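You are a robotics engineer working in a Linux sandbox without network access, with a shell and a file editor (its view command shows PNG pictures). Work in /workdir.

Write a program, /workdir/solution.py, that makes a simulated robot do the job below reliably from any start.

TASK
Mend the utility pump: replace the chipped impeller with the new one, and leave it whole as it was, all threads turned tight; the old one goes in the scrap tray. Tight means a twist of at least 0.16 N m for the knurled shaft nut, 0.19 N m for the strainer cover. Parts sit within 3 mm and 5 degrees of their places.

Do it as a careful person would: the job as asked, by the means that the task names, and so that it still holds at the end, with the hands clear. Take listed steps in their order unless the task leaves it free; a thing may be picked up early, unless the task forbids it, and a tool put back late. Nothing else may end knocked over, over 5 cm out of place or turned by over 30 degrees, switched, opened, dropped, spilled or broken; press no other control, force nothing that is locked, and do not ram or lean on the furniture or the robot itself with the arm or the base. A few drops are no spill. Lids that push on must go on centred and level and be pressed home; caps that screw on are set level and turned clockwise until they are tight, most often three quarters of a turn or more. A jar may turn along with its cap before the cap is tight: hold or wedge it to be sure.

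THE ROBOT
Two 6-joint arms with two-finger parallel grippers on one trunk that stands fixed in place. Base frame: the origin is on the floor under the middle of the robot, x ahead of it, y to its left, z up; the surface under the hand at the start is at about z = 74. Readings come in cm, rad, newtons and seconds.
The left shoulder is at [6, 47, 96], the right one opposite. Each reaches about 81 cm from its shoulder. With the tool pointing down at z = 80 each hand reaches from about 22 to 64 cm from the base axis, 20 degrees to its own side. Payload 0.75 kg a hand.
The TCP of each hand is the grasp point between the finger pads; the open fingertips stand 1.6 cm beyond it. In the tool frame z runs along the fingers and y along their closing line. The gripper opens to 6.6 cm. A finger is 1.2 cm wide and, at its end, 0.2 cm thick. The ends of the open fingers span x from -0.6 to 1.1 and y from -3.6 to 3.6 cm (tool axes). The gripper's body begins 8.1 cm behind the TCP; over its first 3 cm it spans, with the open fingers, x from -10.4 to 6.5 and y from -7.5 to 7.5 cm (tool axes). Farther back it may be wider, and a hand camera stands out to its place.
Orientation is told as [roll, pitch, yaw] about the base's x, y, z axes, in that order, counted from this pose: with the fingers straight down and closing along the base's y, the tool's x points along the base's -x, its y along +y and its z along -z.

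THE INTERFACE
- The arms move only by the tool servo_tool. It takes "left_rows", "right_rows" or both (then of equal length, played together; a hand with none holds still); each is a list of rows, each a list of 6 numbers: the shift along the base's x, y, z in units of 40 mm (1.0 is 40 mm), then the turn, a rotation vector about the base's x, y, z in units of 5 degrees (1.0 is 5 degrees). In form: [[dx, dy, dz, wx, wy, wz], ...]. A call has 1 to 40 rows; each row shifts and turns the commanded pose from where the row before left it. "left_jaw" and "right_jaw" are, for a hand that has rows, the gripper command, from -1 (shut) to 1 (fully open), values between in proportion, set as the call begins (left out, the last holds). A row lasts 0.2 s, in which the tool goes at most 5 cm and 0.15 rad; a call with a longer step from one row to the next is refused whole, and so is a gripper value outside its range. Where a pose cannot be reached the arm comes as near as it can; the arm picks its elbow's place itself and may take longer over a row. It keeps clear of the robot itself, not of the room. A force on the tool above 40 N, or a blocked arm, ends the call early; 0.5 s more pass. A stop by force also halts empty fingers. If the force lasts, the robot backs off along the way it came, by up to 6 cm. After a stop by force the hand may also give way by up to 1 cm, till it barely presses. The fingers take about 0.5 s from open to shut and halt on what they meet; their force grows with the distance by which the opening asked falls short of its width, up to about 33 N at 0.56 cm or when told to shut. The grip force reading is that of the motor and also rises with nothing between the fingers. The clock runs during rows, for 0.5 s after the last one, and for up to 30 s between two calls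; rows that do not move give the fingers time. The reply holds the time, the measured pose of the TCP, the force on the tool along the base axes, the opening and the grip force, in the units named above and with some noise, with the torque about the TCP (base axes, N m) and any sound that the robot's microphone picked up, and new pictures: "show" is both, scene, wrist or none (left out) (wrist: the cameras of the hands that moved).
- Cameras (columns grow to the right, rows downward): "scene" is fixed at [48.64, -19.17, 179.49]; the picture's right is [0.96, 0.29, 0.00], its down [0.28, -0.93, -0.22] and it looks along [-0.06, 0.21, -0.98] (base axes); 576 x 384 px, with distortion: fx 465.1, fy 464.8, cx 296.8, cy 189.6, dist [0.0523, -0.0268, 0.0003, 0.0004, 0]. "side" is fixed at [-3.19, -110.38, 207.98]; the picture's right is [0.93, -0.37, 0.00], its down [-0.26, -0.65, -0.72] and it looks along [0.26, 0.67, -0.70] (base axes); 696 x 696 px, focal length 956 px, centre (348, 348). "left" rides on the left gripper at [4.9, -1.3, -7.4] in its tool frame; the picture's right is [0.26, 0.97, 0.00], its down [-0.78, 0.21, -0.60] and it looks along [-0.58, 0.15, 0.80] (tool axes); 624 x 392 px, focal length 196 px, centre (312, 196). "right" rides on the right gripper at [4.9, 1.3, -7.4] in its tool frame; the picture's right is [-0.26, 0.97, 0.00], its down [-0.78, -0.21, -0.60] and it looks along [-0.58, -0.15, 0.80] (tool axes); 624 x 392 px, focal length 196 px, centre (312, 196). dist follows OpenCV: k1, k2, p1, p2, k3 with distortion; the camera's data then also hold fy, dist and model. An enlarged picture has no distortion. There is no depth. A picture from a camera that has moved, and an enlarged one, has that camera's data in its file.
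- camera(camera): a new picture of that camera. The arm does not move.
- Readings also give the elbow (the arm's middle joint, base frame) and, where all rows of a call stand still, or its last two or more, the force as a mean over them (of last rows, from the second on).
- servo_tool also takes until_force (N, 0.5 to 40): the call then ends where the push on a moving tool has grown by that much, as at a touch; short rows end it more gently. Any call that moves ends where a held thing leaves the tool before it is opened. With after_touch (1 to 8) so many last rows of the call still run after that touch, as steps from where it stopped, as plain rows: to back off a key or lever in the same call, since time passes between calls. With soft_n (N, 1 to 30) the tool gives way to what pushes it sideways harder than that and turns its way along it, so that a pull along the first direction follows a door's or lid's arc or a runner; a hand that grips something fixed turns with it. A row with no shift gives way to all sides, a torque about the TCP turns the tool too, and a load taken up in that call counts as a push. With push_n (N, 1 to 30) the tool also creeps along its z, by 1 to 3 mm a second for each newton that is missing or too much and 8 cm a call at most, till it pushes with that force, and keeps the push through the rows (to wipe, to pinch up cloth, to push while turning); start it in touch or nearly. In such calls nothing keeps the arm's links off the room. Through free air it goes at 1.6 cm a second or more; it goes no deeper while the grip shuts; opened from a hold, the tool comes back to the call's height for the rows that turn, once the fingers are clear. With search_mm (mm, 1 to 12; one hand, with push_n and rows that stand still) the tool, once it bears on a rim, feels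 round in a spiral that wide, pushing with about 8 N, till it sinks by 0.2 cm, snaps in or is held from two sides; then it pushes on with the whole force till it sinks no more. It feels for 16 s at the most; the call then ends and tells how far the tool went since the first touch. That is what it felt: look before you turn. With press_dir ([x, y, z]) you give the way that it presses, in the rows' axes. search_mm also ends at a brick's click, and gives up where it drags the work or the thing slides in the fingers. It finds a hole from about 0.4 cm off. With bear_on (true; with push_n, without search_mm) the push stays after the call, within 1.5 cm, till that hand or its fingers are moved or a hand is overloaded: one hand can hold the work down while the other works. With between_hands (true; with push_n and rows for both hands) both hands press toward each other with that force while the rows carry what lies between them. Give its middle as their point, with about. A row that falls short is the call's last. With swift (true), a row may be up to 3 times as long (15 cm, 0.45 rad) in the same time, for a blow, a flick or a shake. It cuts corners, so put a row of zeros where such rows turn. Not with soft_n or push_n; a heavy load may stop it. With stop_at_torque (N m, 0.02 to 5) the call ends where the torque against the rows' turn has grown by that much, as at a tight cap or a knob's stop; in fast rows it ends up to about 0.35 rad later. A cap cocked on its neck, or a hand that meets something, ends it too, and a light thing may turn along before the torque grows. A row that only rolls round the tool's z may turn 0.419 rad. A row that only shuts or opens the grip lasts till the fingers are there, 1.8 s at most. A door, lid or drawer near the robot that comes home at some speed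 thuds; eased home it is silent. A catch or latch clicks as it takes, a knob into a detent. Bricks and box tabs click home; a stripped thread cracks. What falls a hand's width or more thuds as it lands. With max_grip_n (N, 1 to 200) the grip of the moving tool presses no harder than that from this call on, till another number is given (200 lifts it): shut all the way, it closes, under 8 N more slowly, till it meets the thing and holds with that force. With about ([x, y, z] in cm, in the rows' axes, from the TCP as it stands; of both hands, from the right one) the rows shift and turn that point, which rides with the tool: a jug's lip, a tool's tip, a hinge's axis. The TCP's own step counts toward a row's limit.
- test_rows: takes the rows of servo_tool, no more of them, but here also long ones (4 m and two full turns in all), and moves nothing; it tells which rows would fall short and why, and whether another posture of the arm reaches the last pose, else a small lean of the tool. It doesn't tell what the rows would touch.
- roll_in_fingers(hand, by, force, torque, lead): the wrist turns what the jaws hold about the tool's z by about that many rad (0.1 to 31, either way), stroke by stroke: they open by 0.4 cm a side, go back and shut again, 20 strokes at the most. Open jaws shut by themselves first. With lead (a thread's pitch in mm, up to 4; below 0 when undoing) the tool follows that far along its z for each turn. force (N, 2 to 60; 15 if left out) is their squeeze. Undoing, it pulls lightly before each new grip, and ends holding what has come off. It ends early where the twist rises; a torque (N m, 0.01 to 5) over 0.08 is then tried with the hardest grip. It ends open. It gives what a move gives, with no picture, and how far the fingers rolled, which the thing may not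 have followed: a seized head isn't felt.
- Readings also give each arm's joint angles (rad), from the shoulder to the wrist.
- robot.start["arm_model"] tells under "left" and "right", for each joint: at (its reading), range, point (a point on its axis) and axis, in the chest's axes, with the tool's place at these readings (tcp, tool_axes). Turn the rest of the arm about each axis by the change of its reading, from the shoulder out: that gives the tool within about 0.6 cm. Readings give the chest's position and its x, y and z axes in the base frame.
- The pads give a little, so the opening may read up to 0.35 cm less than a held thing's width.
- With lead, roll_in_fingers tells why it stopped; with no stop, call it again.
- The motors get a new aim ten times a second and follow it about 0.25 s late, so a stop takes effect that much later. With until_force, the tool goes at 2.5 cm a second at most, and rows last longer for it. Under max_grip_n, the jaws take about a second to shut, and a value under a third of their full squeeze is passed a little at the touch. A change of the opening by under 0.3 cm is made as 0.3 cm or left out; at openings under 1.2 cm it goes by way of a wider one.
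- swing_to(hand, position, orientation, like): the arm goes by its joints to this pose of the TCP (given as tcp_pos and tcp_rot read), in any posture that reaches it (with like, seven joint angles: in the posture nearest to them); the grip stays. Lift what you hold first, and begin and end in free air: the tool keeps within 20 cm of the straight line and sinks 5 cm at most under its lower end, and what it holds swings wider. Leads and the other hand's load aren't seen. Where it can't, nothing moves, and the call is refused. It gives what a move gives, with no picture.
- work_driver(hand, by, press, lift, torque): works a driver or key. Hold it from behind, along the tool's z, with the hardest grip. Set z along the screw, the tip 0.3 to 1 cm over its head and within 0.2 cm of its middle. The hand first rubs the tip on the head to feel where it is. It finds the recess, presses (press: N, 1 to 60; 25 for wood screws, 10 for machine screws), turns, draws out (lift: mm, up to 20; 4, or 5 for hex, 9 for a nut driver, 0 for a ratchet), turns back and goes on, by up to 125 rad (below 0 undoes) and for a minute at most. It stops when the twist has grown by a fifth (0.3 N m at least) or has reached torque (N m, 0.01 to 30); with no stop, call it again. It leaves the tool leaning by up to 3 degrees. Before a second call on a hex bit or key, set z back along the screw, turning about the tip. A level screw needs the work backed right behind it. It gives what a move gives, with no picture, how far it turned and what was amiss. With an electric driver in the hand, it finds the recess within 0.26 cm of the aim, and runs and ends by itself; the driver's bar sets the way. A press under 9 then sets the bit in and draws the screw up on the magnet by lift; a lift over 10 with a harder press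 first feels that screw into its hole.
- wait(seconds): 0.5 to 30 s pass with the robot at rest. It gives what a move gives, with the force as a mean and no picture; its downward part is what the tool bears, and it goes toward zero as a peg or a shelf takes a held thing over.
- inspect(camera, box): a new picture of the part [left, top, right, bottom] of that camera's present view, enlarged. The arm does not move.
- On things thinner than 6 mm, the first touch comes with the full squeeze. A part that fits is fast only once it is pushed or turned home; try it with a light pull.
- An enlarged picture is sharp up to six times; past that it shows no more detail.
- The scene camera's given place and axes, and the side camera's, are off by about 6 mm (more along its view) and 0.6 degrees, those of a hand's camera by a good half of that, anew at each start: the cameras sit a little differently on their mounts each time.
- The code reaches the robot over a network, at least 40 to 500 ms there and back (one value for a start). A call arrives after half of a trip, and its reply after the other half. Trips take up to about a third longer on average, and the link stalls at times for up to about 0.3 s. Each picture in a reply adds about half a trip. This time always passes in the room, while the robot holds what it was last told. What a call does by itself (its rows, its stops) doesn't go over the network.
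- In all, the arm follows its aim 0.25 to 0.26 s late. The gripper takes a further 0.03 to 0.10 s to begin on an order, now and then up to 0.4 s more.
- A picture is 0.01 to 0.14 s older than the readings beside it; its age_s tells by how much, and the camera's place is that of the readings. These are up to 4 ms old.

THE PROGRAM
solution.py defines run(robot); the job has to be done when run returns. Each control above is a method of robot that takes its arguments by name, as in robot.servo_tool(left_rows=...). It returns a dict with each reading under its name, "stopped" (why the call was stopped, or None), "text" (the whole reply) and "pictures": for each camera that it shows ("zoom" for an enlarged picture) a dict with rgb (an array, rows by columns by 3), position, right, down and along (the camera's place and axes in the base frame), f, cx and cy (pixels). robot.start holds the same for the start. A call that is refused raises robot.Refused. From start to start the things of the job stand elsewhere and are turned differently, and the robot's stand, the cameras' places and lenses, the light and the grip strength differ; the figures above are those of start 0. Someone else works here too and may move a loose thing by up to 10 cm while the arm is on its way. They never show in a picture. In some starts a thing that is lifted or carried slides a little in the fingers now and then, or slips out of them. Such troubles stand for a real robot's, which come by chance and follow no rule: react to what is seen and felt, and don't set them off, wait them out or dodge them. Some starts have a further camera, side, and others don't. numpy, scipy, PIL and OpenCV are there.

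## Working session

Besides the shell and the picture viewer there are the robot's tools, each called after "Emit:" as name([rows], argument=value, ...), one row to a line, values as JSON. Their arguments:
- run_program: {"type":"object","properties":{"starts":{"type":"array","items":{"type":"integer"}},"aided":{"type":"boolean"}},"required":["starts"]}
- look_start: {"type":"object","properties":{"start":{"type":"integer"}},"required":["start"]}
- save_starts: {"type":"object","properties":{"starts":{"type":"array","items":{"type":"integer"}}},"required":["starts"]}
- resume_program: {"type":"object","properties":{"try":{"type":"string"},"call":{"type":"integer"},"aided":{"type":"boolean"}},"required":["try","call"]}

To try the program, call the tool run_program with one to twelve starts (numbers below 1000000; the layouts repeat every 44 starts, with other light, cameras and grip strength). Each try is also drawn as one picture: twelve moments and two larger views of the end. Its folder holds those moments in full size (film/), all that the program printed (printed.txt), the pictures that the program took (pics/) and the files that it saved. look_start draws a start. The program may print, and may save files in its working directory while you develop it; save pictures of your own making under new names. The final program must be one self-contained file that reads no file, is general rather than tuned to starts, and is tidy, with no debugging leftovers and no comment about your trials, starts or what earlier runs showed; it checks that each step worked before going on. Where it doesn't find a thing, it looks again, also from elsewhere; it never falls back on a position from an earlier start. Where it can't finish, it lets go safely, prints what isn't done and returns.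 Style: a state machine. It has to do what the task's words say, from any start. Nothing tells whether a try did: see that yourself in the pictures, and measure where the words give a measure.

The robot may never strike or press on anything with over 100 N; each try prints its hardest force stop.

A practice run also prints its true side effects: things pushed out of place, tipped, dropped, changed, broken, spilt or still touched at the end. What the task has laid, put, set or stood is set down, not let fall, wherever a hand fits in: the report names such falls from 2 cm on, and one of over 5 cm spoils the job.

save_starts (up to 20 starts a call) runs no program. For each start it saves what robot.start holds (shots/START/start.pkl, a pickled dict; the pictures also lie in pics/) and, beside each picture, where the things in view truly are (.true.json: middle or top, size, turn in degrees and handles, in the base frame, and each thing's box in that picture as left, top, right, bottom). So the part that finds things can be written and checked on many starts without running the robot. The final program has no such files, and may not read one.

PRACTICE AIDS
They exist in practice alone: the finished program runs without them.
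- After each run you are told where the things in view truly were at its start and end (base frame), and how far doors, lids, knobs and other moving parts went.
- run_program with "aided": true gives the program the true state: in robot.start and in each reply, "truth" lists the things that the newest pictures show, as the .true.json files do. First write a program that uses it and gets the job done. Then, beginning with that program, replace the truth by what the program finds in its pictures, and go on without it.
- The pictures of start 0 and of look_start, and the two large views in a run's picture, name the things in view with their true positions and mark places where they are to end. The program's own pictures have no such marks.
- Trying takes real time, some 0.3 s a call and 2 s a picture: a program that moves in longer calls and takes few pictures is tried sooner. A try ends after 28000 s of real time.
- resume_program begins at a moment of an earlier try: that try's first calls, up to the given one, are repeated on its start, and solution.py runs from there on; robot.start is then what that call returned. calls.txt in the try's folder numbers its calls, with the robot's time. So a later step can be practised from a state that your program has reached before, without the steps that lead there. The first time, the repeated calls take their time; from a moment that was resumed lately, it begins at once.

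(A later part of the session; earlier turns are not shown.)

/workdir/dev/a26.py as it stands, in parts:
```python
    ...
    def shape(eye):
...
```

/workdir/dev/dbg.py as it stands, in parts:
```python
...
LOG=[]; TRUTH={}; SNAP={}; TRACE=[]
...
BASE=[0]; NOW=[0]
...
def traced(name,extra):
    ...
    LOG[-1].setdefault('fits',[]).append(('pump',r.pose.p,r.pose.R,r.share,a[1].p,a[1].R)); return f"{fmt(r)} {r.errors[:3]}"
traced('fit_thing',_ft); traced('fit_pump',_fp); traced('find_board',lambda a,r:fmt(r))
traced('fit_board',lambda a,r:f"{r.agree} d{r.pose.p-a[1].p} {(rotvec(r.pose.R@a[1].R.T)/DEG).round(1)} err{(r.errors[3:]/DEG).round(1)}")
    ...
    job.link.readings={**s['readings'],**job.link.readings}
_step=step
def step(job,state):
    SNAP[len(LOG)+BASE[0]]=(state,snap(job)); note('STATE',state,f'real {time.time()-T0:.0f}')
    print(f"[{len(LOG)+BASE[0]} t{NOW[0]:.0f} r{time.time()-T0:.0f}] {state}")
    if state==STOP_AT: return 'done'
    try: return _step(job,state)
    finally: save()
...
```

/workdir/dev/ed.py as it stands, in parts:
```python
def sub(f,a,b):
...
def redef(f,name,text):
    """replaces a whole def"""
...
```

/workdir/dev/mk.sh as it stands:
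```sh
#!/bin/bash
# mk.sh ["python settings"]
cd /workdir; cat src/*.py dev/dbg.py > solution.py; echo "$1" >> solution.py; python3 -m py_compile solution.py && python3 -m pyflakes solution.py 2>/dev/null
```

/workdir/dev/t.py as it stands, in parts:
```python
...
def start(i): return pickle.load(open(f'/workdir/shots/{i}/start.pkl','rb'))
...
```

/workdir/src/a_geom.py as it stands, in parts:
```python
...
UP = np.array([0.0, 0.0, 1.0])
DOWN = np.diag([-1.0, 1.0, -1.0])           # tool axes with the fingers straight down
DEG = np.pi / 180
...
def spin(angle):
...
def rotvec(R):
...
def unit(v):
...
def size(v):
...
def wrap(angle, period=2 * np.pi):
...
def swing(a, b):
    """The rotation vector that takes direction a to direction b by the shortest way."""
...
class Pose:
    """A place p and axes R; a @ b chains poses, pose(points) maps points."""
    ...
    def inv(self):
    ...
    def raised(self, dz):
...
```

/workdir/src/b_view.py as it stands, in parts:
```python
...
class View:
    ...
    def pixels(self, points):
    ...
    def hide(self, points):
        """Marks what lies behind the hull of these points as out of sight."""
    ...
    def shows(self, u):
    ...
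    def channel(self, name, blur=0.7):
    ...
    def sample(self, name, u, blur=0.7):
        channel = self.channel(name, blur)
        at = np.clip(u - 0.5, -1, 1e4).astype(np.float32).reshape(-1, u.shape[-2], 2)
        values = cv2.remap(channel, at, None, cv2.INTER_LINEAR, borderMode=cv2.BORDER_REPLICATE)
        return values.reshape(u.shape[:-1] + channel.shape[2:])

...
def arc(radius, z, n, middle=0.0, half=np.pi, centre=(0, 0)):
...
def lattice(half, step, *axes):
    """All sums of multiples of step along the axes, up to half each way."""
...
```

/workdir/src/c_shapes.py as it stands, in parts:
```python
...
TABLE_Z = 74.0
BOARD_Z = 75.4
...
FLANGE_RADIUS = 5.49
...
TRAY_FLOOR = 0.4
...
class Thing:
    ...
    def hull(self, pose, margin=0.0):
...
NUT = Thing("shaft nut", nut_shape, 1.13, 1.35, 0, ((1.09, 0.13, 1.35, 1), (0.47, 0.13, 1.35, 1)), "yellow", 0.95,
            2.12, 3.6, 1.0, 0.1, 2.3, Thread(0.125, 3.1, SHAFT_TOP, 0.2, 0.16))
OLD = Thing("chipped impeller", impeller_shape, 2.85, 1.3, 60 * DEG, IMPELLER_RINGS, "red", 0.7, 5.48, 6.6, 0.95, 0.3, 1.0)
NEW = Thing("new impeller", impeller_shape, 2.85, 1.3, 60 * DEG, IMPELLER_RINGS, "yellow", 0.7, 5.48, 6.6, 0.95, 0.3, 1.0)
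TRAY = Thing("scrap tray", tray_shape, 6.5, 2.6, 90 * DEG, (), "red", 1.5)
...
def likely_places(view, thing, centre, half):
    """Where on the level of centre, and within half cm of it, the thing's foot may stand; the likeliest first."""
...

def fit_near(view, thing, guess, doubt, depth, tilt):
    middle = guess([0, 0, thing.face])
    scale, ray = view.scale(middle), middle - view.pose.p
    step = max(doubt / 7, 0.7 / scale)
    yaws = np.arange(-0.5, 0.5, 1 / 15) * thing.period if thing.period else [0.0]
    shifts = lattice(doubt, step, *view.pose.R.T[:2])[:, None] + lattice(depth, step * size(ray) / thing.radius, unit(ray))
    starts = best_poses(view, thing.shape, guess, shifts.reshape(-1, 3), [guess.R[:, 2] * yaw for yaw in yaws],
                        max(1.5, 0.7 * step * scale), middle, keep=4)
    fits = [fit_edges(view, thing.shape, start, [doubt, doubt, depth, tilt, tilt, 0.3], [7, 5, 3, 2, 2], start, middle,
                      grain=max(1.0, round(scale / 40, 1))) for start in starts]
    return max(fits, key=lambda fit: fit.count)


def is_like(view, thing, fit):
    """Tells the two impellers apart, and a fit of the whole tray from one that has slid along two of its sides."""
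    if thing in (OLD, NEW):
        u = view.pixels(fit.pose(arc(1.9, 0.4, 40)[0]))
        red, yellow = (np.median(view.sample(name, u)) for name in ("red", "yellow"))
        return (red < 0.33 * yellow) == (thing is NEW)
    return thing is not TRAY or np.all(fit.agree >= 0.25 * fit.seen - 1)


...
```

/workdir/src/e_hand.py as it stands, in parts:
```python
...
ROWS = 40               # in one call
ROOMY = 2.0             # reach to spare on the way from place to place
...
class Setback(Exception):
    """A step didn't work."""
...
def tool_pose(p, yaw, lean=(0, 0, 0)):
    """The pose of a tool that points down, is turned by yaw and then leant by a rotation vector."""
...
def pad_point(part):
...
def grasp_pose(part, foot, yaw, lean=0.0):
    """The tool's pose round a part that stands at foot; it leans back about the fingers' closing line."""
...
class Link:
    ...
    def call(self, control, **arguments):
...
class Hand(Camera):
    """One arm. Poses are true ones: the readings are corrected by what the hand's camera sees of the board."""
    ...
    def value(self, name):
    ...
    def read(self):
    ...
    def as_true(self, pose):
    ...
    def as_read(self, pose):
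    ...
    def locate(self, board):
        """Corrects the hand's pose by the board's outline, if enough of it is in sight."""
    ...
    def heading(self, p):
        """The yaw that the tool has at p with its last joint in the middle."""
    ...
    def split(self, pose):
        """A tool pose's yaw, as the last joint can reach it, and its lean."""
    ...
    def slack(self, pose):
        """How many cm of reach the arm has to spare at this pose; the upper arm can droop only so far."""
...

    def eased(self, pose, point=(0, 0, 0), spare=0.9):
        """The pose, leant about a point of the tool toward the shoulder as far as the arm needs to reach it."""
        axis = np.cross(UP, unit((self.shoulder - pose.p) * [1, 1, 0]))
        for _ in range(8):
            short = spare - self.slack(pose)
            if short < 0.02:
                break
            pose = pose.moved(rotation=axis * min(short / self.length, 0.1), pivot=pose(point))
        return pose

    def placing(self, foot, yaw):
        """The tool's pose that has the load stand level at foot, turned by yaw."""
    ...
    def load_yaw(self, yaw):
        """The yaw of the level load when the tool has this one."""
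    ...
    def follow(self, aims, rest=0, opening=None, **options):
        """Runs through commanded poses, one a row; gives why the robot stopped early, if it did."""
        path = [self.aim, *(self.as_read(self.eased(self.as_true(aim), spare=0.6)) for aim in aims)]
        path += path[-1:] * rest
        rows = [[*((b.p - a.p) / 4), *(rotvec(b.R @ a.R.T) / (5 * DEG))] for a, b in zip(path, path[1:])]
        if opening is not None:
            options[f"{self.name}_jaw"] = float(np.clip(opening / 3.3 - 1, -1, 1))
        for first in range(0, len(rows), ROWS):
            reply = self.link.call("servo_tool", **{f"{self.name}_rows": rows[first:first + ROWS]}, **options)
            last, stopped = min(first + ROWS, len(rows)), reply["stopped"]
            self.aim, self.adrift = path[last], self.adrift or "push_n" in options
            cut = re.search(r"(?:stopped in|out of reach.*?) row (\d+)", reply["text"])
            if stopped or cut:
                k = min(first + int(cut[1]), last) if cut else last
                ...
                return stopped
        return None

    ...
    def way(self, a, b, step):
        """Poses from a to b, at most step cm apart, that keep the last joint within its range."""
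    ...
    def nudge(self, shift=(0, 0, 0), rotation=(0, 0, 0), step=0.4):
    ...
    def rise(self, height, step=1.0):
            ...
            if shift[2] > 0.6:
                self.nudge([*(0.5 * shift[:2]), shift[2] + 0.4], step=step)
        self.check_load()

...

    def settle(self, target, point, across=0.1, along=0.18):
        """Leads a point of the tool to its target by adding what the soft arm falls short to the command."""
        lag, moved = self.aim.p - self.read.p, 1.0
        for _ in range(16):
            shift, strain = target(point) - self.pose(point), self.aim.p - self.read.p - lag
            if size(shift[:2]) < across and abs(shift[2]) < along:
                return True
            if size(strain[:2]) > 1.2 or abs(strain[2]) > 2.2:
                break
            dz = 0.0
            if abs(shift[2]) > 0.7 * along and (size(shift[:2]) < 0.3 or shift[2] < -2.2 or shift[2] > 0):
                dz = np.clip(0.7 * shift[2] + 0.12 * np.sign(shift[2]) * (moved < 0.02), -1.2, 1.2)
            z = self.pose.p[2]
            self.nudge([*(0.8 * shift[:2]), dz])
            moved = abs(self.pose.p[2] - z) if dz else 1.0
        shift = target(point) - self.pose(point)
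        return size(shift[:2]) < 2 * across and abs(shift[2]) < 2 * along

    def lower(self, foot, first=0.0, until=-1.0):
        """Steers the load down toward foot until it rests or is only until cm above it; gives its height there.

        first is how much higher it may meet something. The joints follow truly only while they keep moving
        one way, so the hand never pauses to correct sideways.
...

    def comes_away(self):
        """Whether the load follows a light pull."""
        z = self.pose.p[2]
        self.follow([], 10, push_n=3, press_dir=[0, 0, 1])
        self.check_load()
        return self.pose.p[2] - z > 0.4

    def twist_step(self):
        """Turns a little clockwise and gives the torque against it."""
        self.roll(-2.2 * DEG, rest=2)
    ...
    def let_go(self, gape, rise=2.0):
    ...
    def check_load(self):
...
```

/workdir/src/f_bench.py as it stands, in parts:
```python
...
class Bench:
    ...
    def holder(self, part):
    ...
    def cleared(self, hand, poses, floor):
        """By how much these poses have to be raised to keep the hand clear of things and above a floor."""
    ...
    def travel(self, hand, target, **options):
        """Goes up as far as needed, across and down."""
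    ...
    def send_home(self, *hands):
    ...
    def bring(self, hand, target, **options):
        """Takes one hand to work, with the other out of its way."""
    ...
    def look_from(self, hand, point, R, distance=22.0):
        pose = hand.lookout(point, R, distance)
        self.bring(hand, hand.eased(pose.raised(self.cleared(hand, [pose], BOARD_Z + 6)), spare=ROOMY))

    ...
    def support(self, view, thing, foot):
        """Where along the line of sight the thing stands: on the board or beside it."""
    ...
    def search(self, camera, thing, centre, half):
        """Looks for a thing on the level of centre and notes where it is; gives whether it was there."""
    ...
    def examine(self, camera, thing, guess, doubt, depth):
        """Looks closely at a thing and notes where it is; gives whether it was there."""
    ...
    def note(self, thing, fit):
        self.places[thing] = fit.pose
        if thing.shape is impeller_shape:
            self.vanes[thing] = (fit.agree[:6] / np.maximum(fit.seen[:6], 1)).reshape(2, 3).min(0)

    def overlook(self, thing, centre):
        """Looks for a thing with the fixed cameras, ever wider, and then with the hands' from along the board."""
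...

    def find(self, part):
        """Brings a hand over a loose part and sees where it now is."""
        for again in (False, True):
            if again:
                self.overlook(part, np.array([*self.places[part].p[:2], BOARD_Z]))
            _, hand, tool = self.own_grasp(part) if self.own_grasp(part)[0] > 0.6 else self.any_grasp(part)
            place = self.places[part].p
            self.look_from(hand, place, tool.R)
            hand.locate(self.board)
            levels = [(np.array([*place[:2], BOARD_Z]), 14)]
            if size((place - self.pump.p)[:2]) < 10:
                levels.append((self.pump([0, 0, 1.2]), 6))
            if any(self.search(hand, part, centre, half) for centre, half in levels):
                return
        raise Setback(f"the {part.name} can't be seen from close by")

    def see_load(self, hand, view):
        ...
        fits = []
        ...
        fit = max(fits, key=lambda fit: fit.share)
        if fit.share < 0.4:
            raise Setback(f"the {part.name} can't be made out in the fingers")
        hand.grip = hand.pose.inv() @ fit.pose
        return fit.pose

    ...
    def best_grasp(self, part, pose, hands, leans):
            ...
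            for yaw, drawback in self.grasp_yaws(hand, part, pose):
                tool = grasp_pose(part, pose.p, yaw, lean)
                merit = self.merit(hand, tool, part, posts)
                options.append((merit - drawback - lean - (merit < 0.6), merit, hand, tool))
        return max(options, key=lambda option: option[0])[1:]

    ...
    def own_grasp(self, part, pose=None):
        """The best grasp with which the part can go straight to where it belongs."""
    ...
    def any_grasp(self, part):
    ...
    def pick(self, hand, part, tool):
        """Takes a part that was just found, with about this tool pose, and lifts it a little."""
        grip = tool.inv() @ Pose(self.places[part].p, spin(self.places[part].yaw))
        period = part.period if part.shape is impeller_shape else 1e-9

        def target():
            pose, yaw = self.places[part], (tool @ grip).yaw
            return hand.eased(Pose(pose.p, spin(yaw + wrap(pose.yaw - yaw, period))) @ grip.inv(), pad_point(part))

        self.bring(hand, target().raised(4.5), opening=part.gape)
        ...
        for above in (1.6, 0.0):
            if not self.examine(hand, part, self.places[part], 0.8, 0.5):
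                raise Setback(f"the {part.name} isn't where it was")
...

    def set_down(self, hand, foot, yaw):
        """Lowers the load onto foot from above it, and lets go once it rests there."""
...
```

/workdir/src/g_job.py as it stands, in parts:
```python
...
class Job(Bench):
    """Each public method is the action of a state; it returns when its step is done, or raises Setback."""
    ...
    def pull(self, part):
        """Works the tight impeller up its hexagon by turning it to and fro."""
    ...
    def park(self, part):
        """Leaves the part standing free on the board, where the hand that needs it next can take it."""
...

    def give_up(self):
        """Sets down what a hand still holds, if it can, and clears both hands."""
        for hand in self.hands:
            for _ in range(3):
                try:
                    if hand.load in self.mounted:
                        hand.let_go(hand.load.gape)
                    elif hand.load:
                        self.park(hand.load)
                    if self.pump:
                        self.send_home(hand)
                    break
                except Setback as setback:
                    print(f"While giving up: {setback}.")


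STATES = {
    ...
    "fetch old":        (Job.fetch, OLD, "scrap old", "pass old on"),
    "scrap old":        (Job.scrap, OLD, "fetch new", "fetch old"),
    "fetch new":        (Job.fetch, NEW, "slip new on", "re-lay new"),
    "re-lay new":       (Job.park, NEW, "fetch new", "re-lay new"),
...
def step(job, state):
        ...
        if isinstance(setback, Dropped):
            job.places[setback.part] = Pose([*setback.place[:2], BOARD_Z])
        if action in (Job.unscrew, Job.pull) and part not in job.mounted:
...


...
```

View /workdir/m.png

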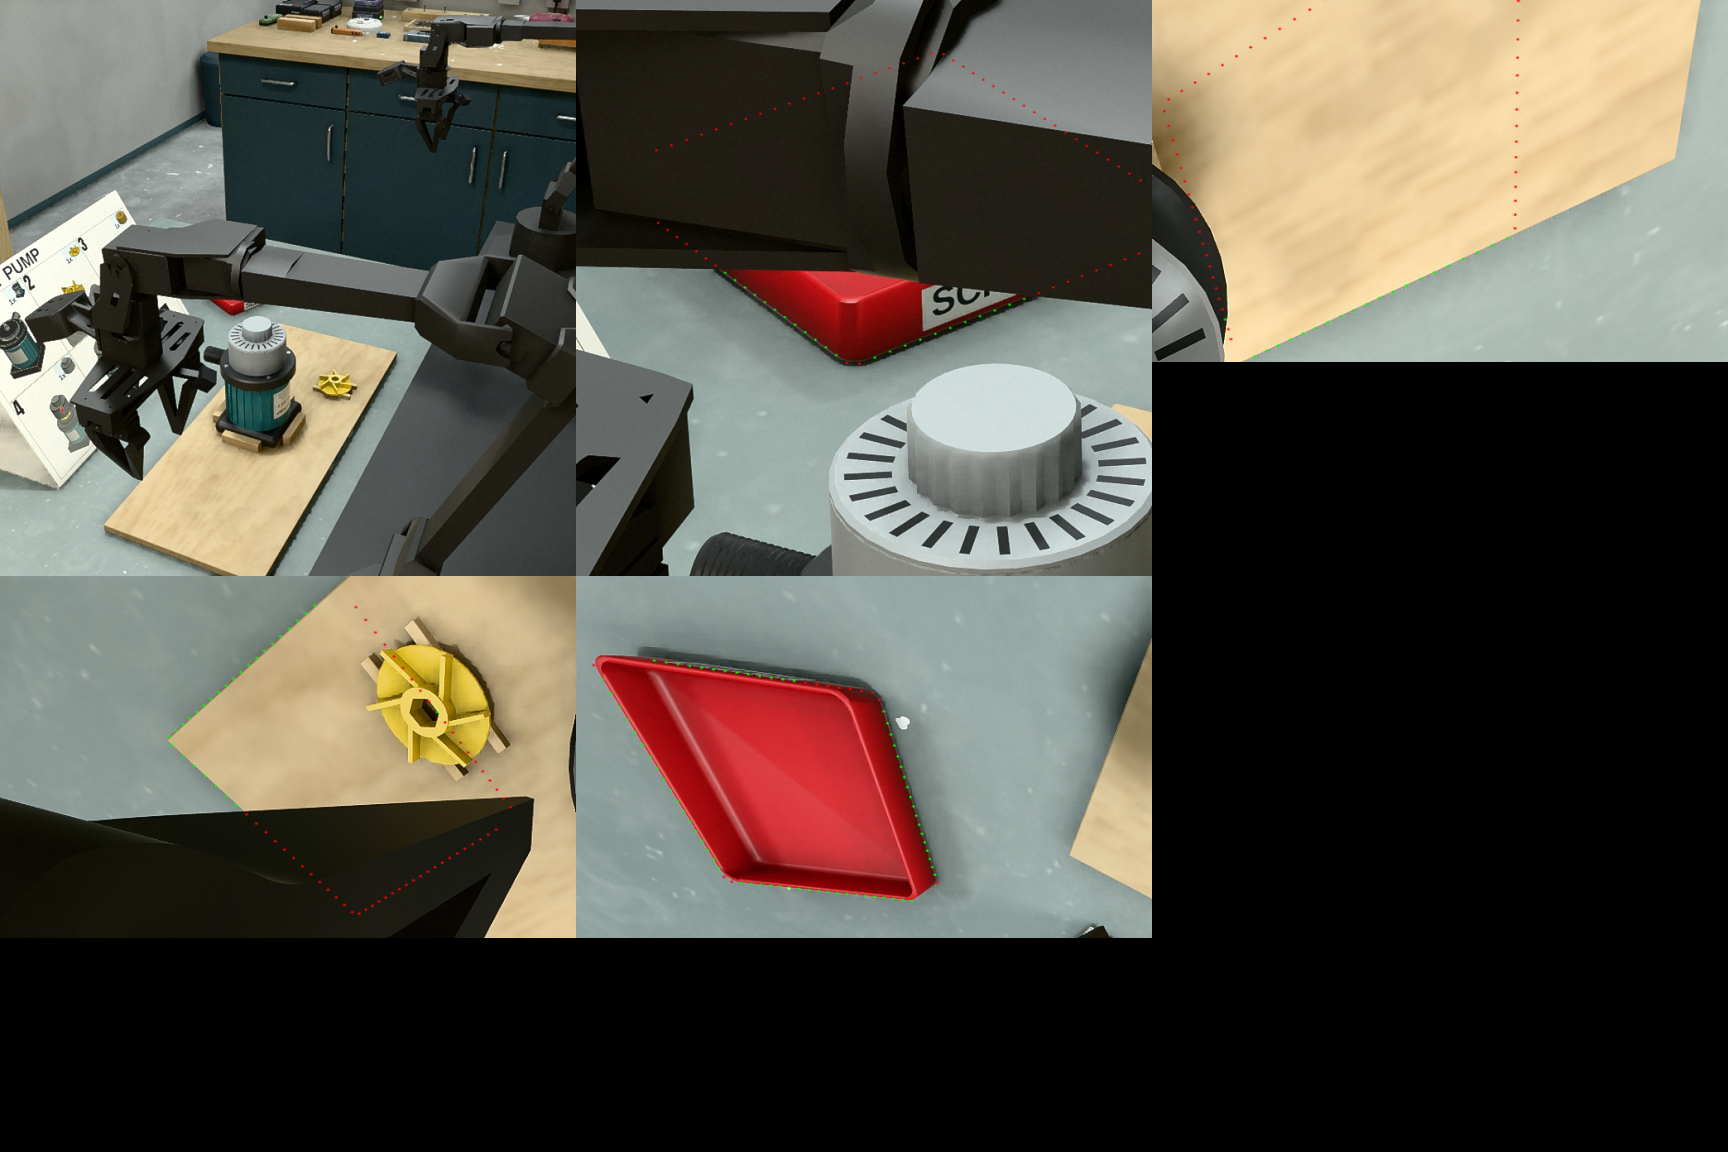

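```bash
cd /workdir; cat dev/ed.py; cp -r src src_032; cat > dev/e40.py <<'E'
import sys; sys.path.insert(0,'dev'); from ed import *
sub('v','''        values = cv2.remap(channel, at, None, cv2.INTER_LINEAR, borderMode=cv2.BORDER_REPLICATE)
        return values.reshape(u.shape[:-1] + channel.shape[2:])''','''        values = [cv2.remap(channel, rows, None, cv2.INTER_LINEAR, borderMode=cv2.BORDER_REPLICATE)
                  for rows in np.array_split(at, len(at) // 30000 + 1)]
        return np.concatenate(values).reshape(u.shape[:-1] + channel.shape[2:])''')

sub('s','''def fit_near(''','''def fit_tilted(view, thing, guess, doubt, depth):
    """The best fit of a thing that may lie tilted any way."""
    tilts = [angle * way for angle, n in ((1e-3, 1), (16 * DEG, 6), (32 * DEG, 10)) for way in arc(1, 0, n)[0]]
    best = None
    for tilt in tilts:
        fit = fit_near(view, thing, guess.moved(rotation=tilt, pivot=guess([0, 0, thing.face])), doubt, depth, 10 * DEG)
        best = fit if best is None or fit.count > best.count else best
        if best.share > 0.75:
            break
    return best


def fit_near(''')
redef('s','is_like','''def is_like(view, thing, fit):
    """Tells things of like shape apart by their colour: the two impellers, and the tray from the board's corner."""
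    u = view.pixels(fit.pose(arc(0.7 * thing.radius, 0.4, 40)[0]))
    red, yellow = (np.median(view.sample(name, u)[view.shows(u) | ~view.shows(u).any()]) for name in ("red", "yellow"))
    if thing.shape is impeller_shape:
        return (red < 0.33 * yellow) == (thing is NEW)
    return thing is not TRAY or red > 0.2
''')

sub('h','''    def eased(self, pose, point=(0, 0, 0), spare=0.9):''','''    def eased(self, pose, point=(0, 0, 0), spare=1.1):''')
sub('h','''self.eased(self.as_true(aim), spare=0.6)) for aim in aims)]''','''self.eased(self.as_true(aim), spare=0.8)) for aim in aims)]''')
sub('h','''            reply = self.link.call("servo_tool", **{f"{self.name}_rows": rows[first:first + ROWS]}, **options)
            last, stopped = min(first + ROWS, len(rows)), reply["stopped"]
            self.aim, self.adrift = path[last], self.adrift or "push_n" in options
''','''            z, last = self.read.p[2], min(first + ROWS, len(rows))
            reply = self.link.call("servo_tool", **{f"{self.name}_rows": rows[first:last]}, **options)
            self.aim, stopped = path[last], reply["stopped"]
            if "push_n" in options:
                self.aim, self.adrift = self.aim.raised(self.read.p[2] - z), True
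''')
redef('h','nudge','''    def nudge(self, shift=(0, 0, 0), rotation=(0, 0, 0), step=0.4, spare=0.0):
        target = self.eased(self.as_true(self.aim.moved(shift, rotation)), spare=spare)
        return self.follow(self.way(self.aim, self.as_read(target), step), 1)
''')
sub('h','''                self.nudge([*(0.5 * shift[:2]), shift[2] + 0.4], step=step)
        self.check_load()''','''                self.nudge([*(0.5 * shift[:2]), shift[2] + 0.4], step=step, spare=ROOMY)
                self.check_load()''')
redef('h','settle','''    def settle(self, target, point, across=0.1, along=0.18):
        """Leads a point of the tool to its target by adding what the soft arm falls short to the command.

        The joints stick and slip, so the tolerance widens from step to step, up to twice the given one.
        """
        lag, moved = self.aim.p - self.read.p, 1.0
        for k in range(20):
            shift, strain = target(point) - self.pose(point), self.aim.p - self.read.p - lag
            strained = size(strain[:2]) > 1.2 or abs(strain[2]) > 2.2
            widening = 2 if strained else np.clip(0.5 + k / 6, 1, 2)
            if size(shift[:2]) < widening * across and abs(shift[2]) < widening * along:
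                return True
            if strained:
                break
            dz = 0.0
            if abs(shift[2]) > 0.7 * along and (size(shift[:2]) < 0.3 or shift[2] < -2.2 or shift[2] > 0):
                dz = np.clip(0.7 * shift[2] + 0.12 * np.sign(shift[2]) * (moved < 0.02), -1.2, 1.2)
            z = self.pose.p[2]
            self.nudge([*(0.8 * shift[:2]), dz])
            moved = abs(self.pose.p[2] - z) if dz else 1.0
        return False
''')
redef('h','comes_away','''    def comes_away(self):
        """Whether the load follows a light pull."""
        z = self.pose.p[2]
        for rows in (4, 8):
            self.follow([], rows, push_n=3, press_dir=[0, 0, 1])
            if self.pose.p[2] - z > 0.45:
                return True
        return False
''')

sub('b','''        self.bring(hand, hand.eased(pose.raised(self.cleared(hand, [pose], BOARD_Z + 6)), spare=ROOMY))''',
'''        pose = hand.eased(pose.raised(self.cleared(hand, [pose], BOARD_Z + 6)), spare=ROOMY)
        self.bring(hand, pose, opening=None if hand.load else 6.6)''')
redef('b','search','''    def search(self, camera, thing, centre, half, fitter=fit_thing):
        """Looks for a thing on the level of centre and notes where it is; gives whether it was there."""
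        view = camera.view(centre + lattice(half + thing.radius, half + thing.radius, *np.eye(3)[:2]))
        for foot in likely_places(view, thing, centre, half):
            guess = Pose(foot if foot[2] > BOARD_Z + 5 else self.support(view, thing, foot))
            if self.examine(camera, thing, guess, 3.0 if thing is TRAY else 0.3 + 0.3 * thing.radius, 1.5, fitter):
                return True
        return False
''')
redef('b','examine','''    def examine(self, camera, thing, guess, doubt, depth=0.5, fitter=fit_thing):
        """Looks closely at a thing and notes where it is; gives whether it was there."""
        view = camera.view(thing.hull(guess, doubt + 0.4))
        load = getattr(camera, "load", None)
        if load:
            view.hide(load.hull(camera.pose @ camera.grip, 0.2))
        fit = fitter(view, thing, guess, doubt, depth)
        slid = doubt > 2 and np.any(fit.agree < 0.25 * fit.seen - 1)        # a box's fit may slide along two of its sides
        hub = thing is NUT and any(size(fit.pose.p - self.places[other].p) < 0.9 for other in self.places.keys() & {OLD, NEW})
        if fit.share < 0.52 or fit.count < 20 or slid or hub or not is_like(view, thing, fit):
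            return False
        self.note(thing, fit)
        return True
''')
sub('b','''        self.places[thing] = fit.pose
        if''','''        self.places[thing] = fit.pose if fit.pose.tilt > 5 * DEG else Pose(fit.pose.p, spin(fit.pose.yaw))
        if''')
sub('b','''    def overlook(self, thing, centre):''','''    def lose(self, part, place):
        """Notes where a part that slipped out of the fingers will have come down."""
        if part not in self.mounted:
            on_pump = size((place - self.pump.p)[:2]) < FLANGE_RADIUS + 0.5 and place[2] > self.pump.p[2]
            self.places[part] = Pose([*place[:2], self.pump.p[2] + 1.5 if on_pump else BOARD_Z])

    def overlook(self, thing, centre):''')
redef('b','find','''    def find(self, part):
        """Brings a hand over a loose part and sees where it now is: on the bench or on the pump, level or tilted."""
        for attempt in range(3):
            if attempt == 2:
                self.overlook(part, np.array([*self.places[part].p[:2], BOARD_Z]))
            _, hand, tool = self.own_grasp(part) if self.own_grasp(part)[0] > 0.6 else self.any_grasp(part)
            place = self.places[part].p
            self.look_from(hand, place, spin(hand.heading(place) + 1.6) @ DOWN if attempt == 1 else tool.R)
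            hand.locate(self.board)
            levels = [(np.array([*place[:2], BOARD_Z]), 14)]
            if size((place - self.pump.p)[:2]) < 10:
                levels.insert(0 if place[2] > BOARD_Z + 5 else 1, (self.pump([0, 0, 1.5]), 6))
            if any(self.search(hand, part, *level, fitter) for fitter in (fit_thing, fit_tilted) for level in levels):
                return
        raise Setback(f"the {part.name} can't be seen from close by")
''')
sub('b','''        if fit.share < 0.4:
            raise Setback(f"the {part.name} can't be made out in the fingers")''','''        if fit.share < 0.4:
            hand.follow([], 3)
            hand.check_load()
            raise Setback(f"the {part.name} can't be made out in the fingers")''')
sub('b','''                tool = grasp_pose(part, pose.p, yaw, lean)
                merit = self.merit(hand, tool, part, posts)
                options.append((merit - drawback - lean - (merit < 0.6), merit, hand, tool))''','''                tool = grasp_pose(part, pose.p, yaw, lean).moved(rotation=swing(UP, pose.R[:, 2]), pivot=pose.p)
                merit, slope = self.merit(hand, tool, part, posts), abs(tool.R[2, 1])
                options.append((merit - drawback - lean - 3 * slope - (merit < 0.6), merit, hand, tool))''')
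sub('b','''        grip = tool.inv() @ Pose(self.places[part].p, spin(self.places[part].yaw))
        period = part.period if part.shape is impeller_shape else 1e-9

        def target():
            pose, yaw = self.places[part], (tool @ grip).yaw
            return hand.eased(Pose(pose.p, spin(yaw + wrap(pose.yaw - yaw, period))) @ grip.inv(), pad_point(part))
''','''        grip = tool.inv() @ self.places[part]
        period = part.period if part.shape is impeller_shape else 1e-9

        def target():
            turned = self.places[part].yaw - (tool @ grip).yaw
            pose = self.places[part] @ Pose(R=spin(wrap(turned, period) - turned))
            return hand.eased(pose @ grip.inv(), pad_point(part))
''')
sub('b','''self.examine(hand, part, self.places[part], 0.8, 0.5)''','''self.examine(hand, part, self.places[part], 0.8)''')

redef('j','scrap','''    def _over(self, point):
        hand = self.scrapper
        return hand.placing(point, hand.load_yaw(hand.heading(point)))

    def _gate(self):
        """A point from which the way to the tray leads straight away from the shoulder."""
        shoulder = self.scrapper.shoulder
        return np.array([*(shoulder + 30 * unit((self.places[TRAY].p - shoulder) * [1, 1, 0]))[:2], BOARD_Z + 10])

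    def scrap(self, part):
        hand = self.scrapper
        for again in (False, True):
            if again:
                self.travel(hand, self._over(self._gate()))
                self.overlook(TRAY, self.places[TRAY].p)
            self.bring(hand, self._over(self._gate()))
            self.look_from(hand, self.places[TRAY].p, self._over(self.places[TRAY].p).R, 30.0)
            if self.search(hand, TRAY, self.places[TRAY].p, 13):
                break
        else:
            raise Setback("the scrap tray can't be seen from close by")
        self.travel(hand, self._over(self.places[TRAY]([0, 0, TRAY.height + 4])))
        if not self.examine(hand, TRAY, self.places[TRAY], 1.0):
            raise Setback("the scrap tray isn't where it was")
        floor = self.places[TRAY]([0, 0, TRAY_FLOOR])
        self.set_down(hand, floor, hand.load_yaw(hand.heading(floor)))

    def check_tray(self, part):
        hand, floor = self.scrapper, self.places[TRAY]([0, 0, TRAY_FLOOR])
        if self.holder(part) or size((self.places[part].p - floor)[:2]) > 12:
            raise Setback(f"the {part.name} hasn't got to the tray")
        self.look_from(hand, floor, hand.pose.R)
        self.examine(hand, TRAY, self.places[TRAY], 1.0)
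        seen = self.examine(hand, part, self.places[part], 1.2) or self.search(hand, part, floor, 8, fit_tilted)
        self.travel(hand, tool_pose(self._gate() + UP * 10, hand.heading(floor)))
        place = self.places[TRAY].inv()(self.places[part].p)
        if not seen or np.abs(place[:2]).max() > 4.2 or place[2] > TRAY.height - 0.5:
            raise Setback(f"the {part.name} isn't seen in the tray")
''')
redef('j','give_up','''    def give_up(self):
        """Sets down what a hand still holds, on a free spot or else right below it, and clears both hands."""
        for hand, attempt in itertools.product(self.hands, range(4)):
            try:
                if hand.load and hand.load not in self.mounted:
                    if attempt < 2:
                        self.park(hand.load)
                    else:
                        hand.lower(np.array([*hand.pose(hand.grip.p)[:2], TABLE_Z]), 18)
                if hand.load:
                    hand.let_go(hand.load.gape, 5.0)
                if self.pump:
                    self.send_home(hand)
            except Exception as setback:
                print(f"While giving up: {setback}.")
''')
sub('j','''(Job.scrap, OLD, "fetch new", "fetch old"),
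''','''(Job.scrap, OLD, "check tray", "check tray"),
    "check tray":       (Job.check_tray, OLD, "fetch new", "fetch old"),
''')
sub('j','''    except Setback as setback:
        print(f"{state}: {setback}.")''','''    except Exception as setback:        # a refused call or any other fault counts as a setback, too
        print(f"{state}: {setback}.")''')
sub('j','''            job.places[setback.part] = Pose([*setback.place[:2], BOARD_Z])''','''            job.lose(setback.part, setback.place)''')
E
python3 dev/e40.py && sh dev/mk.sh; git diff --no-index --stat src_032 src
```

```text
def sub(f,a,b):
    f={'v':'b_view','s':'c_shapes','h':'e_hand','b':'f_bench','j':'g_job'}.get(f,f); f=f'/workdir/src/{f}.py' if '/' not in f else f
    s=open(f).read(); assert s.count(a)==1,(f,a[:80],s.count(a)); open(f,'w').write(s.replace(a,b))
def redef(f,name,text):
    """replaces a whole def"""
    import re
    f={'v':'b_view','s':'c_shapes','h':'e_hand','b':'f_bench','j':'g_job'}.get(f,f); f=f'/workdir/src/{f}.py'
    L=open(f).read().split('\n'); I=[i for i,l in enumerate(L) if re.match(r'\s*def '+name+r'\(',l)]; assert len(I)==1,(name,I)
    i=I[0]; ind=len(L[i])-len(L[i].lstrip()); k=i+1
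    while k<len(L) and (not L[k].strip() or len(L[k])-len(L[k].lstrip())>ind): k+=1
    while not L[k-1].strip(): k-=1
    L[i:k]=text.strip('\n').split('\n') if text.strip() else []
    open(f,'w').write('\n'.join(L))bash: git: command not found
```

```bash
cd /workdir; cat > dev/e41.py <<'E'
import sys; sys.path.insert(0,'dev'); from ed import *
redef('s','is_like','''def is_like(view, thing, fit):
    """Tells things of like shape apart by their colour: the two impellers, and the tray from the board's corner."""
    u = view.pixels(fit.pose(arc(0.67 * thing.radius, 0.4, 40)[0]))
    red, yellow = (view.sample(name, u) for name in ("red", "yellow"))
    if thing.shape is impeller_shape:
        return (np.median(red) < 0.33 * np.median(yellow)) == (thing is NEW)
    return thing is not TRAY or np.percentile(red, 70) > 0.2
''')
sub('b','''        hub = thing is NUT and any(size(fit.pose.p - self.places[other].p) < 0.9 for other in self.places.keys() & {OLD, NEW})
        if fit.share < 0.52 or fit.count < 20 or slid or hub or not is_like(view, thing, fit):
            return False
''','''        if fit.share < 0.52 or fit.count < 20 or slid or not is_like(view, thing, fit):
            return False
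        hubs = [self.pump([0, 0, OLD.seat])] + [pose.p for other, pose in self.places.items() if other in (OLD, NEW)]
        if thing is NUT and any(size(fit.pose.p - hub) < 0.9 for hub in hubs):      # a hub looks much like the nut
            return False
''')
d='/workdir/dev/dbg.py'
sub(d,"traced('fit_thing',_ft);","traced('fit_thing',_ft); traced('fit_tilted',_ft); Bench.search.__defaults__=(fit_thing,); Bench.examine.__defaults__=(0.5,fit_thing);")
sub(d,'''    print(f"[{len(LOG)+BASE[0]} t{NOW[0]:.0f} r{time.time()-T0:.0f}] {state}")
''','''    if VERBOSE or state=='withdraw': print(f"[{len(LOG)+BASE[0]} t{NOW[0]:.0f} r{time.time()-T0:.0f}] {state}")
''')
sub(d,"_step=step\n",'''VERBOSE=False; DROP={}; _LIFT={}
def _guard(f):
    def g(job,part):
        try: return f(job,part)
        except Setback as e: note('SETBACK',e); raise
        except Exception: note('FAULT',traceback.format_exc()); print('FAULT'); raise
    return g
for _n in {s[0].__name__ for s in STATES.values()}: setattr(Job,_n,_guard(getattr(Job,_n))); getattr(Job,_n).key=_n; _LIFT[_n]=getattr(Job,_n)
STATES={k:(_LIFT[s[0].__name__],*s[1:]) for k,s in STATES.items()}
_grab=Hand.grab; _follow=Hand.follow
def _g(self,part,pose):
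    self.z0=self.read.p[2]; return _grab(self,part,pose)
def _f(self,*a,**k):
    r=_follow(self,*a,**k)
    if self.load and DROP.get(self.load.name) and 'push_n' not in k and self.read.p[2]>getattr(self,'z0',0)+2.6:
        DROP[self.load.name]-=1; self.z0=1e3
        if DROP[self.load.name]==0:
            note('TEST DROP',self.load.name); _follow(self,[],1,opening=self.load.width+0.7); _follow(self,[],3,opening=0)
    return r
Hand.grab=_g; Hand.follow=_f
_step=step
''')
E
python3 dev/e41.py && sh dev/mk.sh; grep -n "STATE" runs/032_start56/trace.txt | head -4;  grep -n "STATE" runs/032_start6/trace.txt | head -4
```

```text
1:0 t0 STATE survey real 0
18:24 t18 STATE unscrew cover real 21
40:60 t73 STATE park cover real 69
45:62 t74 STATE park cover real 71
1:0 t0 STATE survey real 0
19:25 t20 STATE unscrew cover real 24
42:52 t77 STATE park cover real 70
53:66 t96 STATE park cover real 90
```

```bash
cd /workdir; cat > dev/x1.py <<'E'
RESUME=('032_start56',62)
def step(job,state):
    h=job.worker; t=h.as_read(h.eased(h.pose,spare=3.0))
    print(h.value('joint angles'),h.slack(h.pose))
    rot=Rotation.from_matrix(t.R@DOWN).as_euler('xyz')
    r=job.link.call('swing_to',hand=h.name,position=[float(x) for x in t.p],orientation=[float(x) for x in rot],like=list(h.value('joint angles')))
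    print(r['stopped'],h.value('joint angles'),h.slack(h.pose),h.read.p,t.p,h.value('ft_force'),r['t']); print(r['text'][-300:])
    return 'done'
E
sh dev/mk.sh "$(cat dev/x1.py)"
```

```text
(no output)
```

Emit:
resume_program(try="032_start56", call=62, aided=true)

```text
start 56: the program ran to its end; ended at 76 s after 1 calls; force stops 2, the hardest at 40 N; side effects: pump cover is still touched; picture: runs/033_start56/film.png
truly, at the start (base frame, cm): new impeller middle [31.0, -12.5, 76.9], turned -90.0 degrees; strainer cover middle [38.5, 0.0, 90.3], turned -90.0 degrees; scrap tray inside top [63.1, -35.4, 74.4], turned -113.0 degrees; utility pump middle [40.0, 0.0, 83.0], turned -90.0 degrees; pump repair board middle [36.5, 0.0, 75.5], turned -90.0 degrees; scrap tray middle [63.1, -35.4, 75.3], turned -113.0 degrees; leaflet middle [66.5, 5.5, 87.3], turned -78.0 degrees
truly, at the end (base frame, cm): new impeller middle [31.0, -12.5, 76.9], turned -90.0 degrees; strainer cover middle [38.9, 0.3, 94.8], turned 179.0 degrees; scrap tray inside top [63.1, -35.4, 74.4], turned -113.0 degrees; utility pump middle [39.9, 0.0, 83.0], turned -90.0 degrees; pump repair board middle [36.5, 0.0, 75.5], turned -90.0 degrees; leaflet middle [66.5, 5.5, 87.3], turned -78.0 degrees
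[0.946, 1.033, 0.0, 0.087, 0.028, 1.986, -2.773] 0.06974513941708693
stopped (right hand): the force on the tool passed its limit at 40 N (the readings are from after the stop); the commanded pose is now the measured one [0.946, 1.054, 0.0, 0.094, 0.028, 1.955, -2.773] 0.06468799234307099 [39.02 -0.32 98.01] [38.66 -0.86 99.3 ] [11.2, 17.0, 9.4] 75.7
49, 105.69]
chest position: [-0.02, 0.01, 96.0]
chest axes: [[1.0, 0.0, 0.0], [0.0, 1.0, 0.0], [0.0, 0.0, 1.0]]
stops so far: 2, the hardest at 40 N
stopped (right hand): the force on the tool passed its limit at 40 N (the readings are from after the stop); the commanded pose is now the measured one
```

```bash
cd /workdir; cat > dev/x1.py <<'E'
RESUME=('032_start56',62)
def step(job,state):
    h=job.worker
    for k in range(3):
        h.aim=h.read; t=h.as_read(h.eased(h.pose,spare=2.9))
        rows=[[0,0,0,*(unit(rotvec(t.R@h.aim.R.T))*0.145/(5*DEG))],[0]*6]
        r=job.link.call('servo_tool',right_rows=rows)
        print(r['stopped'],h.value('joint angles'),h.slack(h.pose),h.read.p,h.value('ft_force'),r['t'],r['text'][-200:])
        if h.slack(h.pose)>1: break
    return 'done'
E
sh dev/mk.sh "$(cat dev/x1.py)"
```

```text
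(no output)
```

Emit:
resume_program(try="032_start56", call=62, aided=true)

```text
start 56: the program ran to its end; ended at 77 s after 3 calls; force stops 2, the hardest at 40 N; side effects: pump cover is still touched; picture: runs/034_start56/film.png
truly, at the start (base frame, cm): new impeller middle [31.0, -12.5, 76.9], turned -90.0 degrees; strainer cover middle [38.5, 0.0, 90.3], turned -90.0 degrees; scrap tray inside top [63.1, -35.4, 74.4], turned -113.0 degrees; utility pump middle [40.0, 0.0, 83.0], turned -90.0 degrees; pump repair board middle [36.5, 0.0, 75.5], turned -90.0 degrees; scrap tray middle [63.1, -35.4, 75.3], turned -113.0 degrees; leaflet middle [66.5, 5.5, 87.3], turned -78.0 degrees
truly, at the end (base frame, cm): new impeller middle [31.0, -12.5, 76.9], turned -90.0 degrees; knurled shaft nut middle [38.4, 0.0, 90.1], turned -90.0 degrees; strainer cover middle [38.4, -0.4, 95.2], turned 179.0 degrees; chipped impeller middle [38.4, 0.0, 88.9], turned -90.0 degrees; scrap tray inside top [63.1, -35.4, 74.4], turned -113.0 degrees; utility pump middle [39.9, 0.0, 83.0], turned -90.0 degrees; pump repair board middle [36.5, 0.0, 75.5], turned -90.0 degrees; leaflet middle [66.5, 5.5, 87.3], turned -78.0 degrees
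stopped in row 2 (right hand): the force on the tool passed its limit at 40 N (the readings are from after the stop); the commanded pose is now the measured one [0.946, 1.049, 0.0, 0.087, 0.028, 2.002, -2.773] 0.05876456551802889 [38.52 -1.07 98.48] [17.8, 26.2, 14.6] 75.3 ]]
stops so far: 2, the hardest at 40 N
stopped in row 2 (right hand): the force on the tool passed its limit at 40 N (the readings are from after the stop); the commanded pose is now the measured one
None [0.946, 1.049, 0.0, 0.089, 0.028, 1.998, -2.773] 0.04744695105524599 [38.55 -1.03 98.45] [16.4, 22.1, 13.1] 76.1 right joints allow a turn about the tool's z of: [5.76, -0.175]
chest position: [-0.02, 0.01, 96.0]
chest axes: [[1.0, 0.0, 0.0], [0.0, 1.0, 0.0], [0.0, 0.0, 1.0]]
stops so far: 2, the hardest at 40 N
None [0.946, 1.049, 0.0, 0.089, 0.028, 1.995, -2.773] 0.08944137053650536 [38.58 -1.01 98.46] [15.9, 21.8, 11.8] 76.9 right joints allow a turn about the tool's z of: [5.76, -0.175]
chest position: [-0.02, 0.01, 96.0]
chest axes: [[1.0, 0.0, 0.0], [0.0, 1.0, 0.0], [0.0, 0.0, 1.0]]
stops so far: 2, the hardest at 40 N
```

```bash
cd /workdir; python3 - <<'E'
import pickle,glob,re,collections
L=pickle.load(open('/workdir/runs/032_start56/log.pkl','rb'))
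for n in (58,61,63,64,66):
    e=L[n-1]; print(n,[l for l in e['r']['text'].split('\n') if not re.match(r'(left|right)_|t:|chest|\w+ joints allow',l)], e['r']['right_joint angles'])
L=pickle.load(open(glob.glob('/workdir/runs/034*')[0]+'/log.pkl','rb'))
for e in L: print([l for l in e['r']['text'].split('\n') if not re.match(r'(left|right)_|t:|chest|\w+ joints allow',l)])
print(e['r']['text'])
s=pickle.load(open('/workdir/runs/032_start56/start.pkl','rb')); print(s['arm_model']['right']['range'])
E
```

```text
58 ['right hand out of reach, approached as far as the arm can: row 1 (row 1: the arm is stretched; short by 0.6 cm and 0.0 rad)'] [0.946, 0.988, 0.0, 0.239, 0.03, 1.904, -2.775]
61 [] [0.946, 1.03, 0.0, 0.066, 0.028, 1.976, -2.773]
63 ['right hand out of reach, approached as far as the arm can: row 1 (row 1: joint 3 at its end (1 is at the shoulder); short by 1.0 cm and 0.122 rad)', 'stops so far: 1, the hardest at 40 N'] [0.946, 1.03, 0.0, 0.098, 0.028, 1.97, -2.773]
64 ['right hand out of reach, approached as far as the arm can: row 1 (row 1: joint 3 at its end (1 is at the shoulder); short by 0.8 cm and 0.087 rad)', 'stops so far: 1, the hardest at 40 N'] [0.946, 1.035, 0.0, 0.087, 0.028, 1.984, -2.754]
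66 ['right hand out of reach, approached as far as the arm can: row 1 (row 1: joint 3 at its end (1 is at the shoulder); short by 0.6 cm and 0.07 rad)', 'stops so far: 1, the hardest at 40 N'] [0.941, 1.031, 0.0, 0.094, 0.021, 1.993, -2.641]
['right hand out of reach, approached as far as the arm can: row 1 (row 1: joint 3 at its end (1 is at the shoulder); short by 0.1 cm and 0.14 rad)', 'stops so far: 2, the hardest at 40 N', 'stopped in row 2 (right hand): the force on the tool passed its limit at 40 N (the readings are from after the stop); the commanded pose is now the measured one']
['right hand out of reach, approached as far as the arm can: row 1 (row 1: joint 3 at its end (1 is at the shoulder); short by 0.2 cm and 0.14 rad)', 'stops so far: 2, the hardest at 40 N']
['right hand out of reach, approached as far as the arm can: row 1 (row 1: joint 3 at its end (1 is at the shoulder); short by 0.1 cm and 0.14 rad)', 'stops so far: 2, the hardest at 40 N']
t: 76.9
left_tcp_pos: [30.37, 47.03, 104.73]
left_tcp_rot: [0.017, -0.031, -0.044]
left_ft_force: [1.3, 0.1, -0.2]
left_moment: [0.0, 0.04, 0.0]
left_gripper_width: 6.6
left_grip_force: 0.0
left_joint angles: [0.012, -0.401, 0.0, 2.014, -0.016, 1.497, -0.03]
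left_elbow: [-0.19, 47.1, 125.89]
right_tcp_pos: [38.58, -1.01, 98.46]
right_tcp_rot: [-0.027, 0.0, -2.554]
right_ft_force: [15.9, 21.8, 11.8]
right_moment: [-0.05, 0.09, 0.04]
right_gripper_width: 4.16
right_grip_force: 32.4
right_joint angles: [0.946, 1.049, 0.0, 0.089, 0.028, 1.995, -2.773]
right_elbow: [22.88, -23.5, 105.81]
right hand out of reach, approached as far as the arm can: row 1 (row 1: joint 3 at its end (1 is at the shoulder); short by 0.1 cm and 0.14 rad)
right joints allow a turn about the tool's z of: [5.76, -0.175]
chest position: [-0.02, 0.01, 96.0]
chest axes: [[1.0, 0.0, 0.0], [0.0, 1.0, 0.0], [0.0, 0.0, 1.0]]
stops so far: 2, the hardest at 40 N
[[-3.05433, 3.05433], [-1.81514, 1.22173], [0.0, 0.0], [0.03491, 3.10669], [-3.05433, 3.05433], [-1.8326, 2.19911], [-3.05433, 3.05433]]
```

```bash
cd /workdir; cat > dev/x1.py <<'E'
RESUME=('032_start56',62)
def step(job,state):
    h=job.worker
    for k in range(4):
        d=unit((h.shoulder-h.pose.p)*[1,1,0])*3/4
        r=job.link.call('servo_tool',right_rows=[[*d,0,0,0],[0]*6])
        print(r['stopped'],h.value('joint angles'),h.slack(h.pose),h.read.p,h.value('ft_force'),r['t'],[l for l in r['text'].split('\n') if 'reach' in l])
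        if h.slack(h.pose)>1: break
    return 'done'
E
sh dev/mk.sh "$(cat dev/x1.py)"
```

```text
(no output)
```

Emit:
resume_program(try="032_start56", call=62, aided=true)

```text
start 56: the program ran to its end; ended at 78 s after 4 calls; force stops 3, the hardest at 40 N; side effects: pump cover is still touched; picture: runs/035_start56/film.png
truly, at the start (base frame, cm): new impeller middle [31.0, -12.5, 76.9], turned -90.0 degrees; strainer cover middle [38.5, 0.0, 90.3], turned -90.0 degrees; scrap tray inside top [63.1, -35.4, 74.4], turned -113.0 degrees; utility pump middle [40.0, 0.0, 83.0], turned -90.0 degrees; pump repair board middle [36.5, 0.0, 75.5], turned -90.0 degrees; scrap tray middle [63.1, -35.4, 75.3], turned -113.0 degrees; leaflet middle [66.5, 5.5, 87.3], turned -78.0 degrees
truly, at the end (base frame, cm): new impeller middle [31.0, -12.5, 76.9], turned -90.0 degrees; knurled shaft nut middle [38.4, 0.0, 90.1], turned -90.0 degrees; strainer cover middle [37.8, -1.3, 94.6], turned 179.0 degrees; chipped impeller middle [38.4, 0.0, 88.9], turned -90.0 degrees; scrap tray inside top [63.1, -35.4, 74.4], turned -113.0 degrees; utility pump middle [39.9, 0.0, 83.0], turned -90.0 degrees; pump repair board middle [36.5, 0.0, 75.5], turned -90.0 degrees; leaflet middle [66.5, 5.5, 87.3], turned -78.0 degrees
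stopped in row 2 (right hand): the force on the tool passed its limit at 40 N (the readings are from after the stop); the commanded pose is now the measured one [0.946, 1.049, 0.0, 0.087, 0.028, 2.012, -2.775] 0.0451698494491346 [38.38 -1.27 98.45] [17.0, 25.0, 14.0] 75.3 ['right hand out of reach, approached as far as the arm can: row 1 (row 1: joint 3 at its end (1 is at the shoulder); short by 2.8 cm and 0.0 rad)']
stopped in row 2 (right hand): the force on the tool passed its limit at 40 N (the readings are from after the stop); the commanded pose is now the measured one [0.946, 1.059, 0.0, 0.087, 0.028, 2.037, -2.775] 0.07774762896043796 [38.12 -1.65 97.86] [19.3, 26.4, 14.3] 76.4 ['right hand out of reach, approached as far as the arm can: row 1 (row 1: joint 3 at its end (1 is at the shoulder); short by 3.1 cm and 0.0 rad)']
None [0.946, 1.059, 0.0, 0.089, 0.028, 2.04, -2.775] 0.07177603744573346 [38.05 -1.72 97.82] [17.8, 24.2, 13.9] 77.1 ['right hand out of reach, approached as far as the arm can: row 1 (row 1: joint 3 at its end (1 is at the shoulder); short by 2.9 cm and 0.0 rad)']
None [0.946, 1.059, 0.0, 0.089, 0.028, 2.04, -2.775] 0.07177603744573346 [38.05 -1.72 97.82] [17.9, 24.0, 12.6] 77.9 ['right hand out of reach, approached as far as the arm can: row 1 (row 1: joint 3 at its end (1 is at the shoulder); short by 2.9 cm and 0.0 rad)']
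```

```bash
cd /workdir; cat > dev/x1.py <<'E'
RESUME=('032_start56',62)
def step(job,state):
    h=job.worker; t=h.read.moved(unit((h.shoulder-h.pose.p)*[1,1,0])*10+UP*3)
    for k in range(8):
        rot=Rotation.from_matrix(t.R@DOWN).as_euler('xyz')
        r=job.link.call('swing_to',hand=h.name,position=[float(x) for x in t.p],orientation=[float(x) for x in rot])
        print((r['stopped'] or '')[:30],h.value('joint angles'),h.slack(h.pose),h.read.p,h.value('ft_force'),r['t'])
        if h.slack(h.pose)>1: break
    return 'done'
E
sh dev/mk.sh "$(cat dev/x1.py)"
```

```text
(no output)
```

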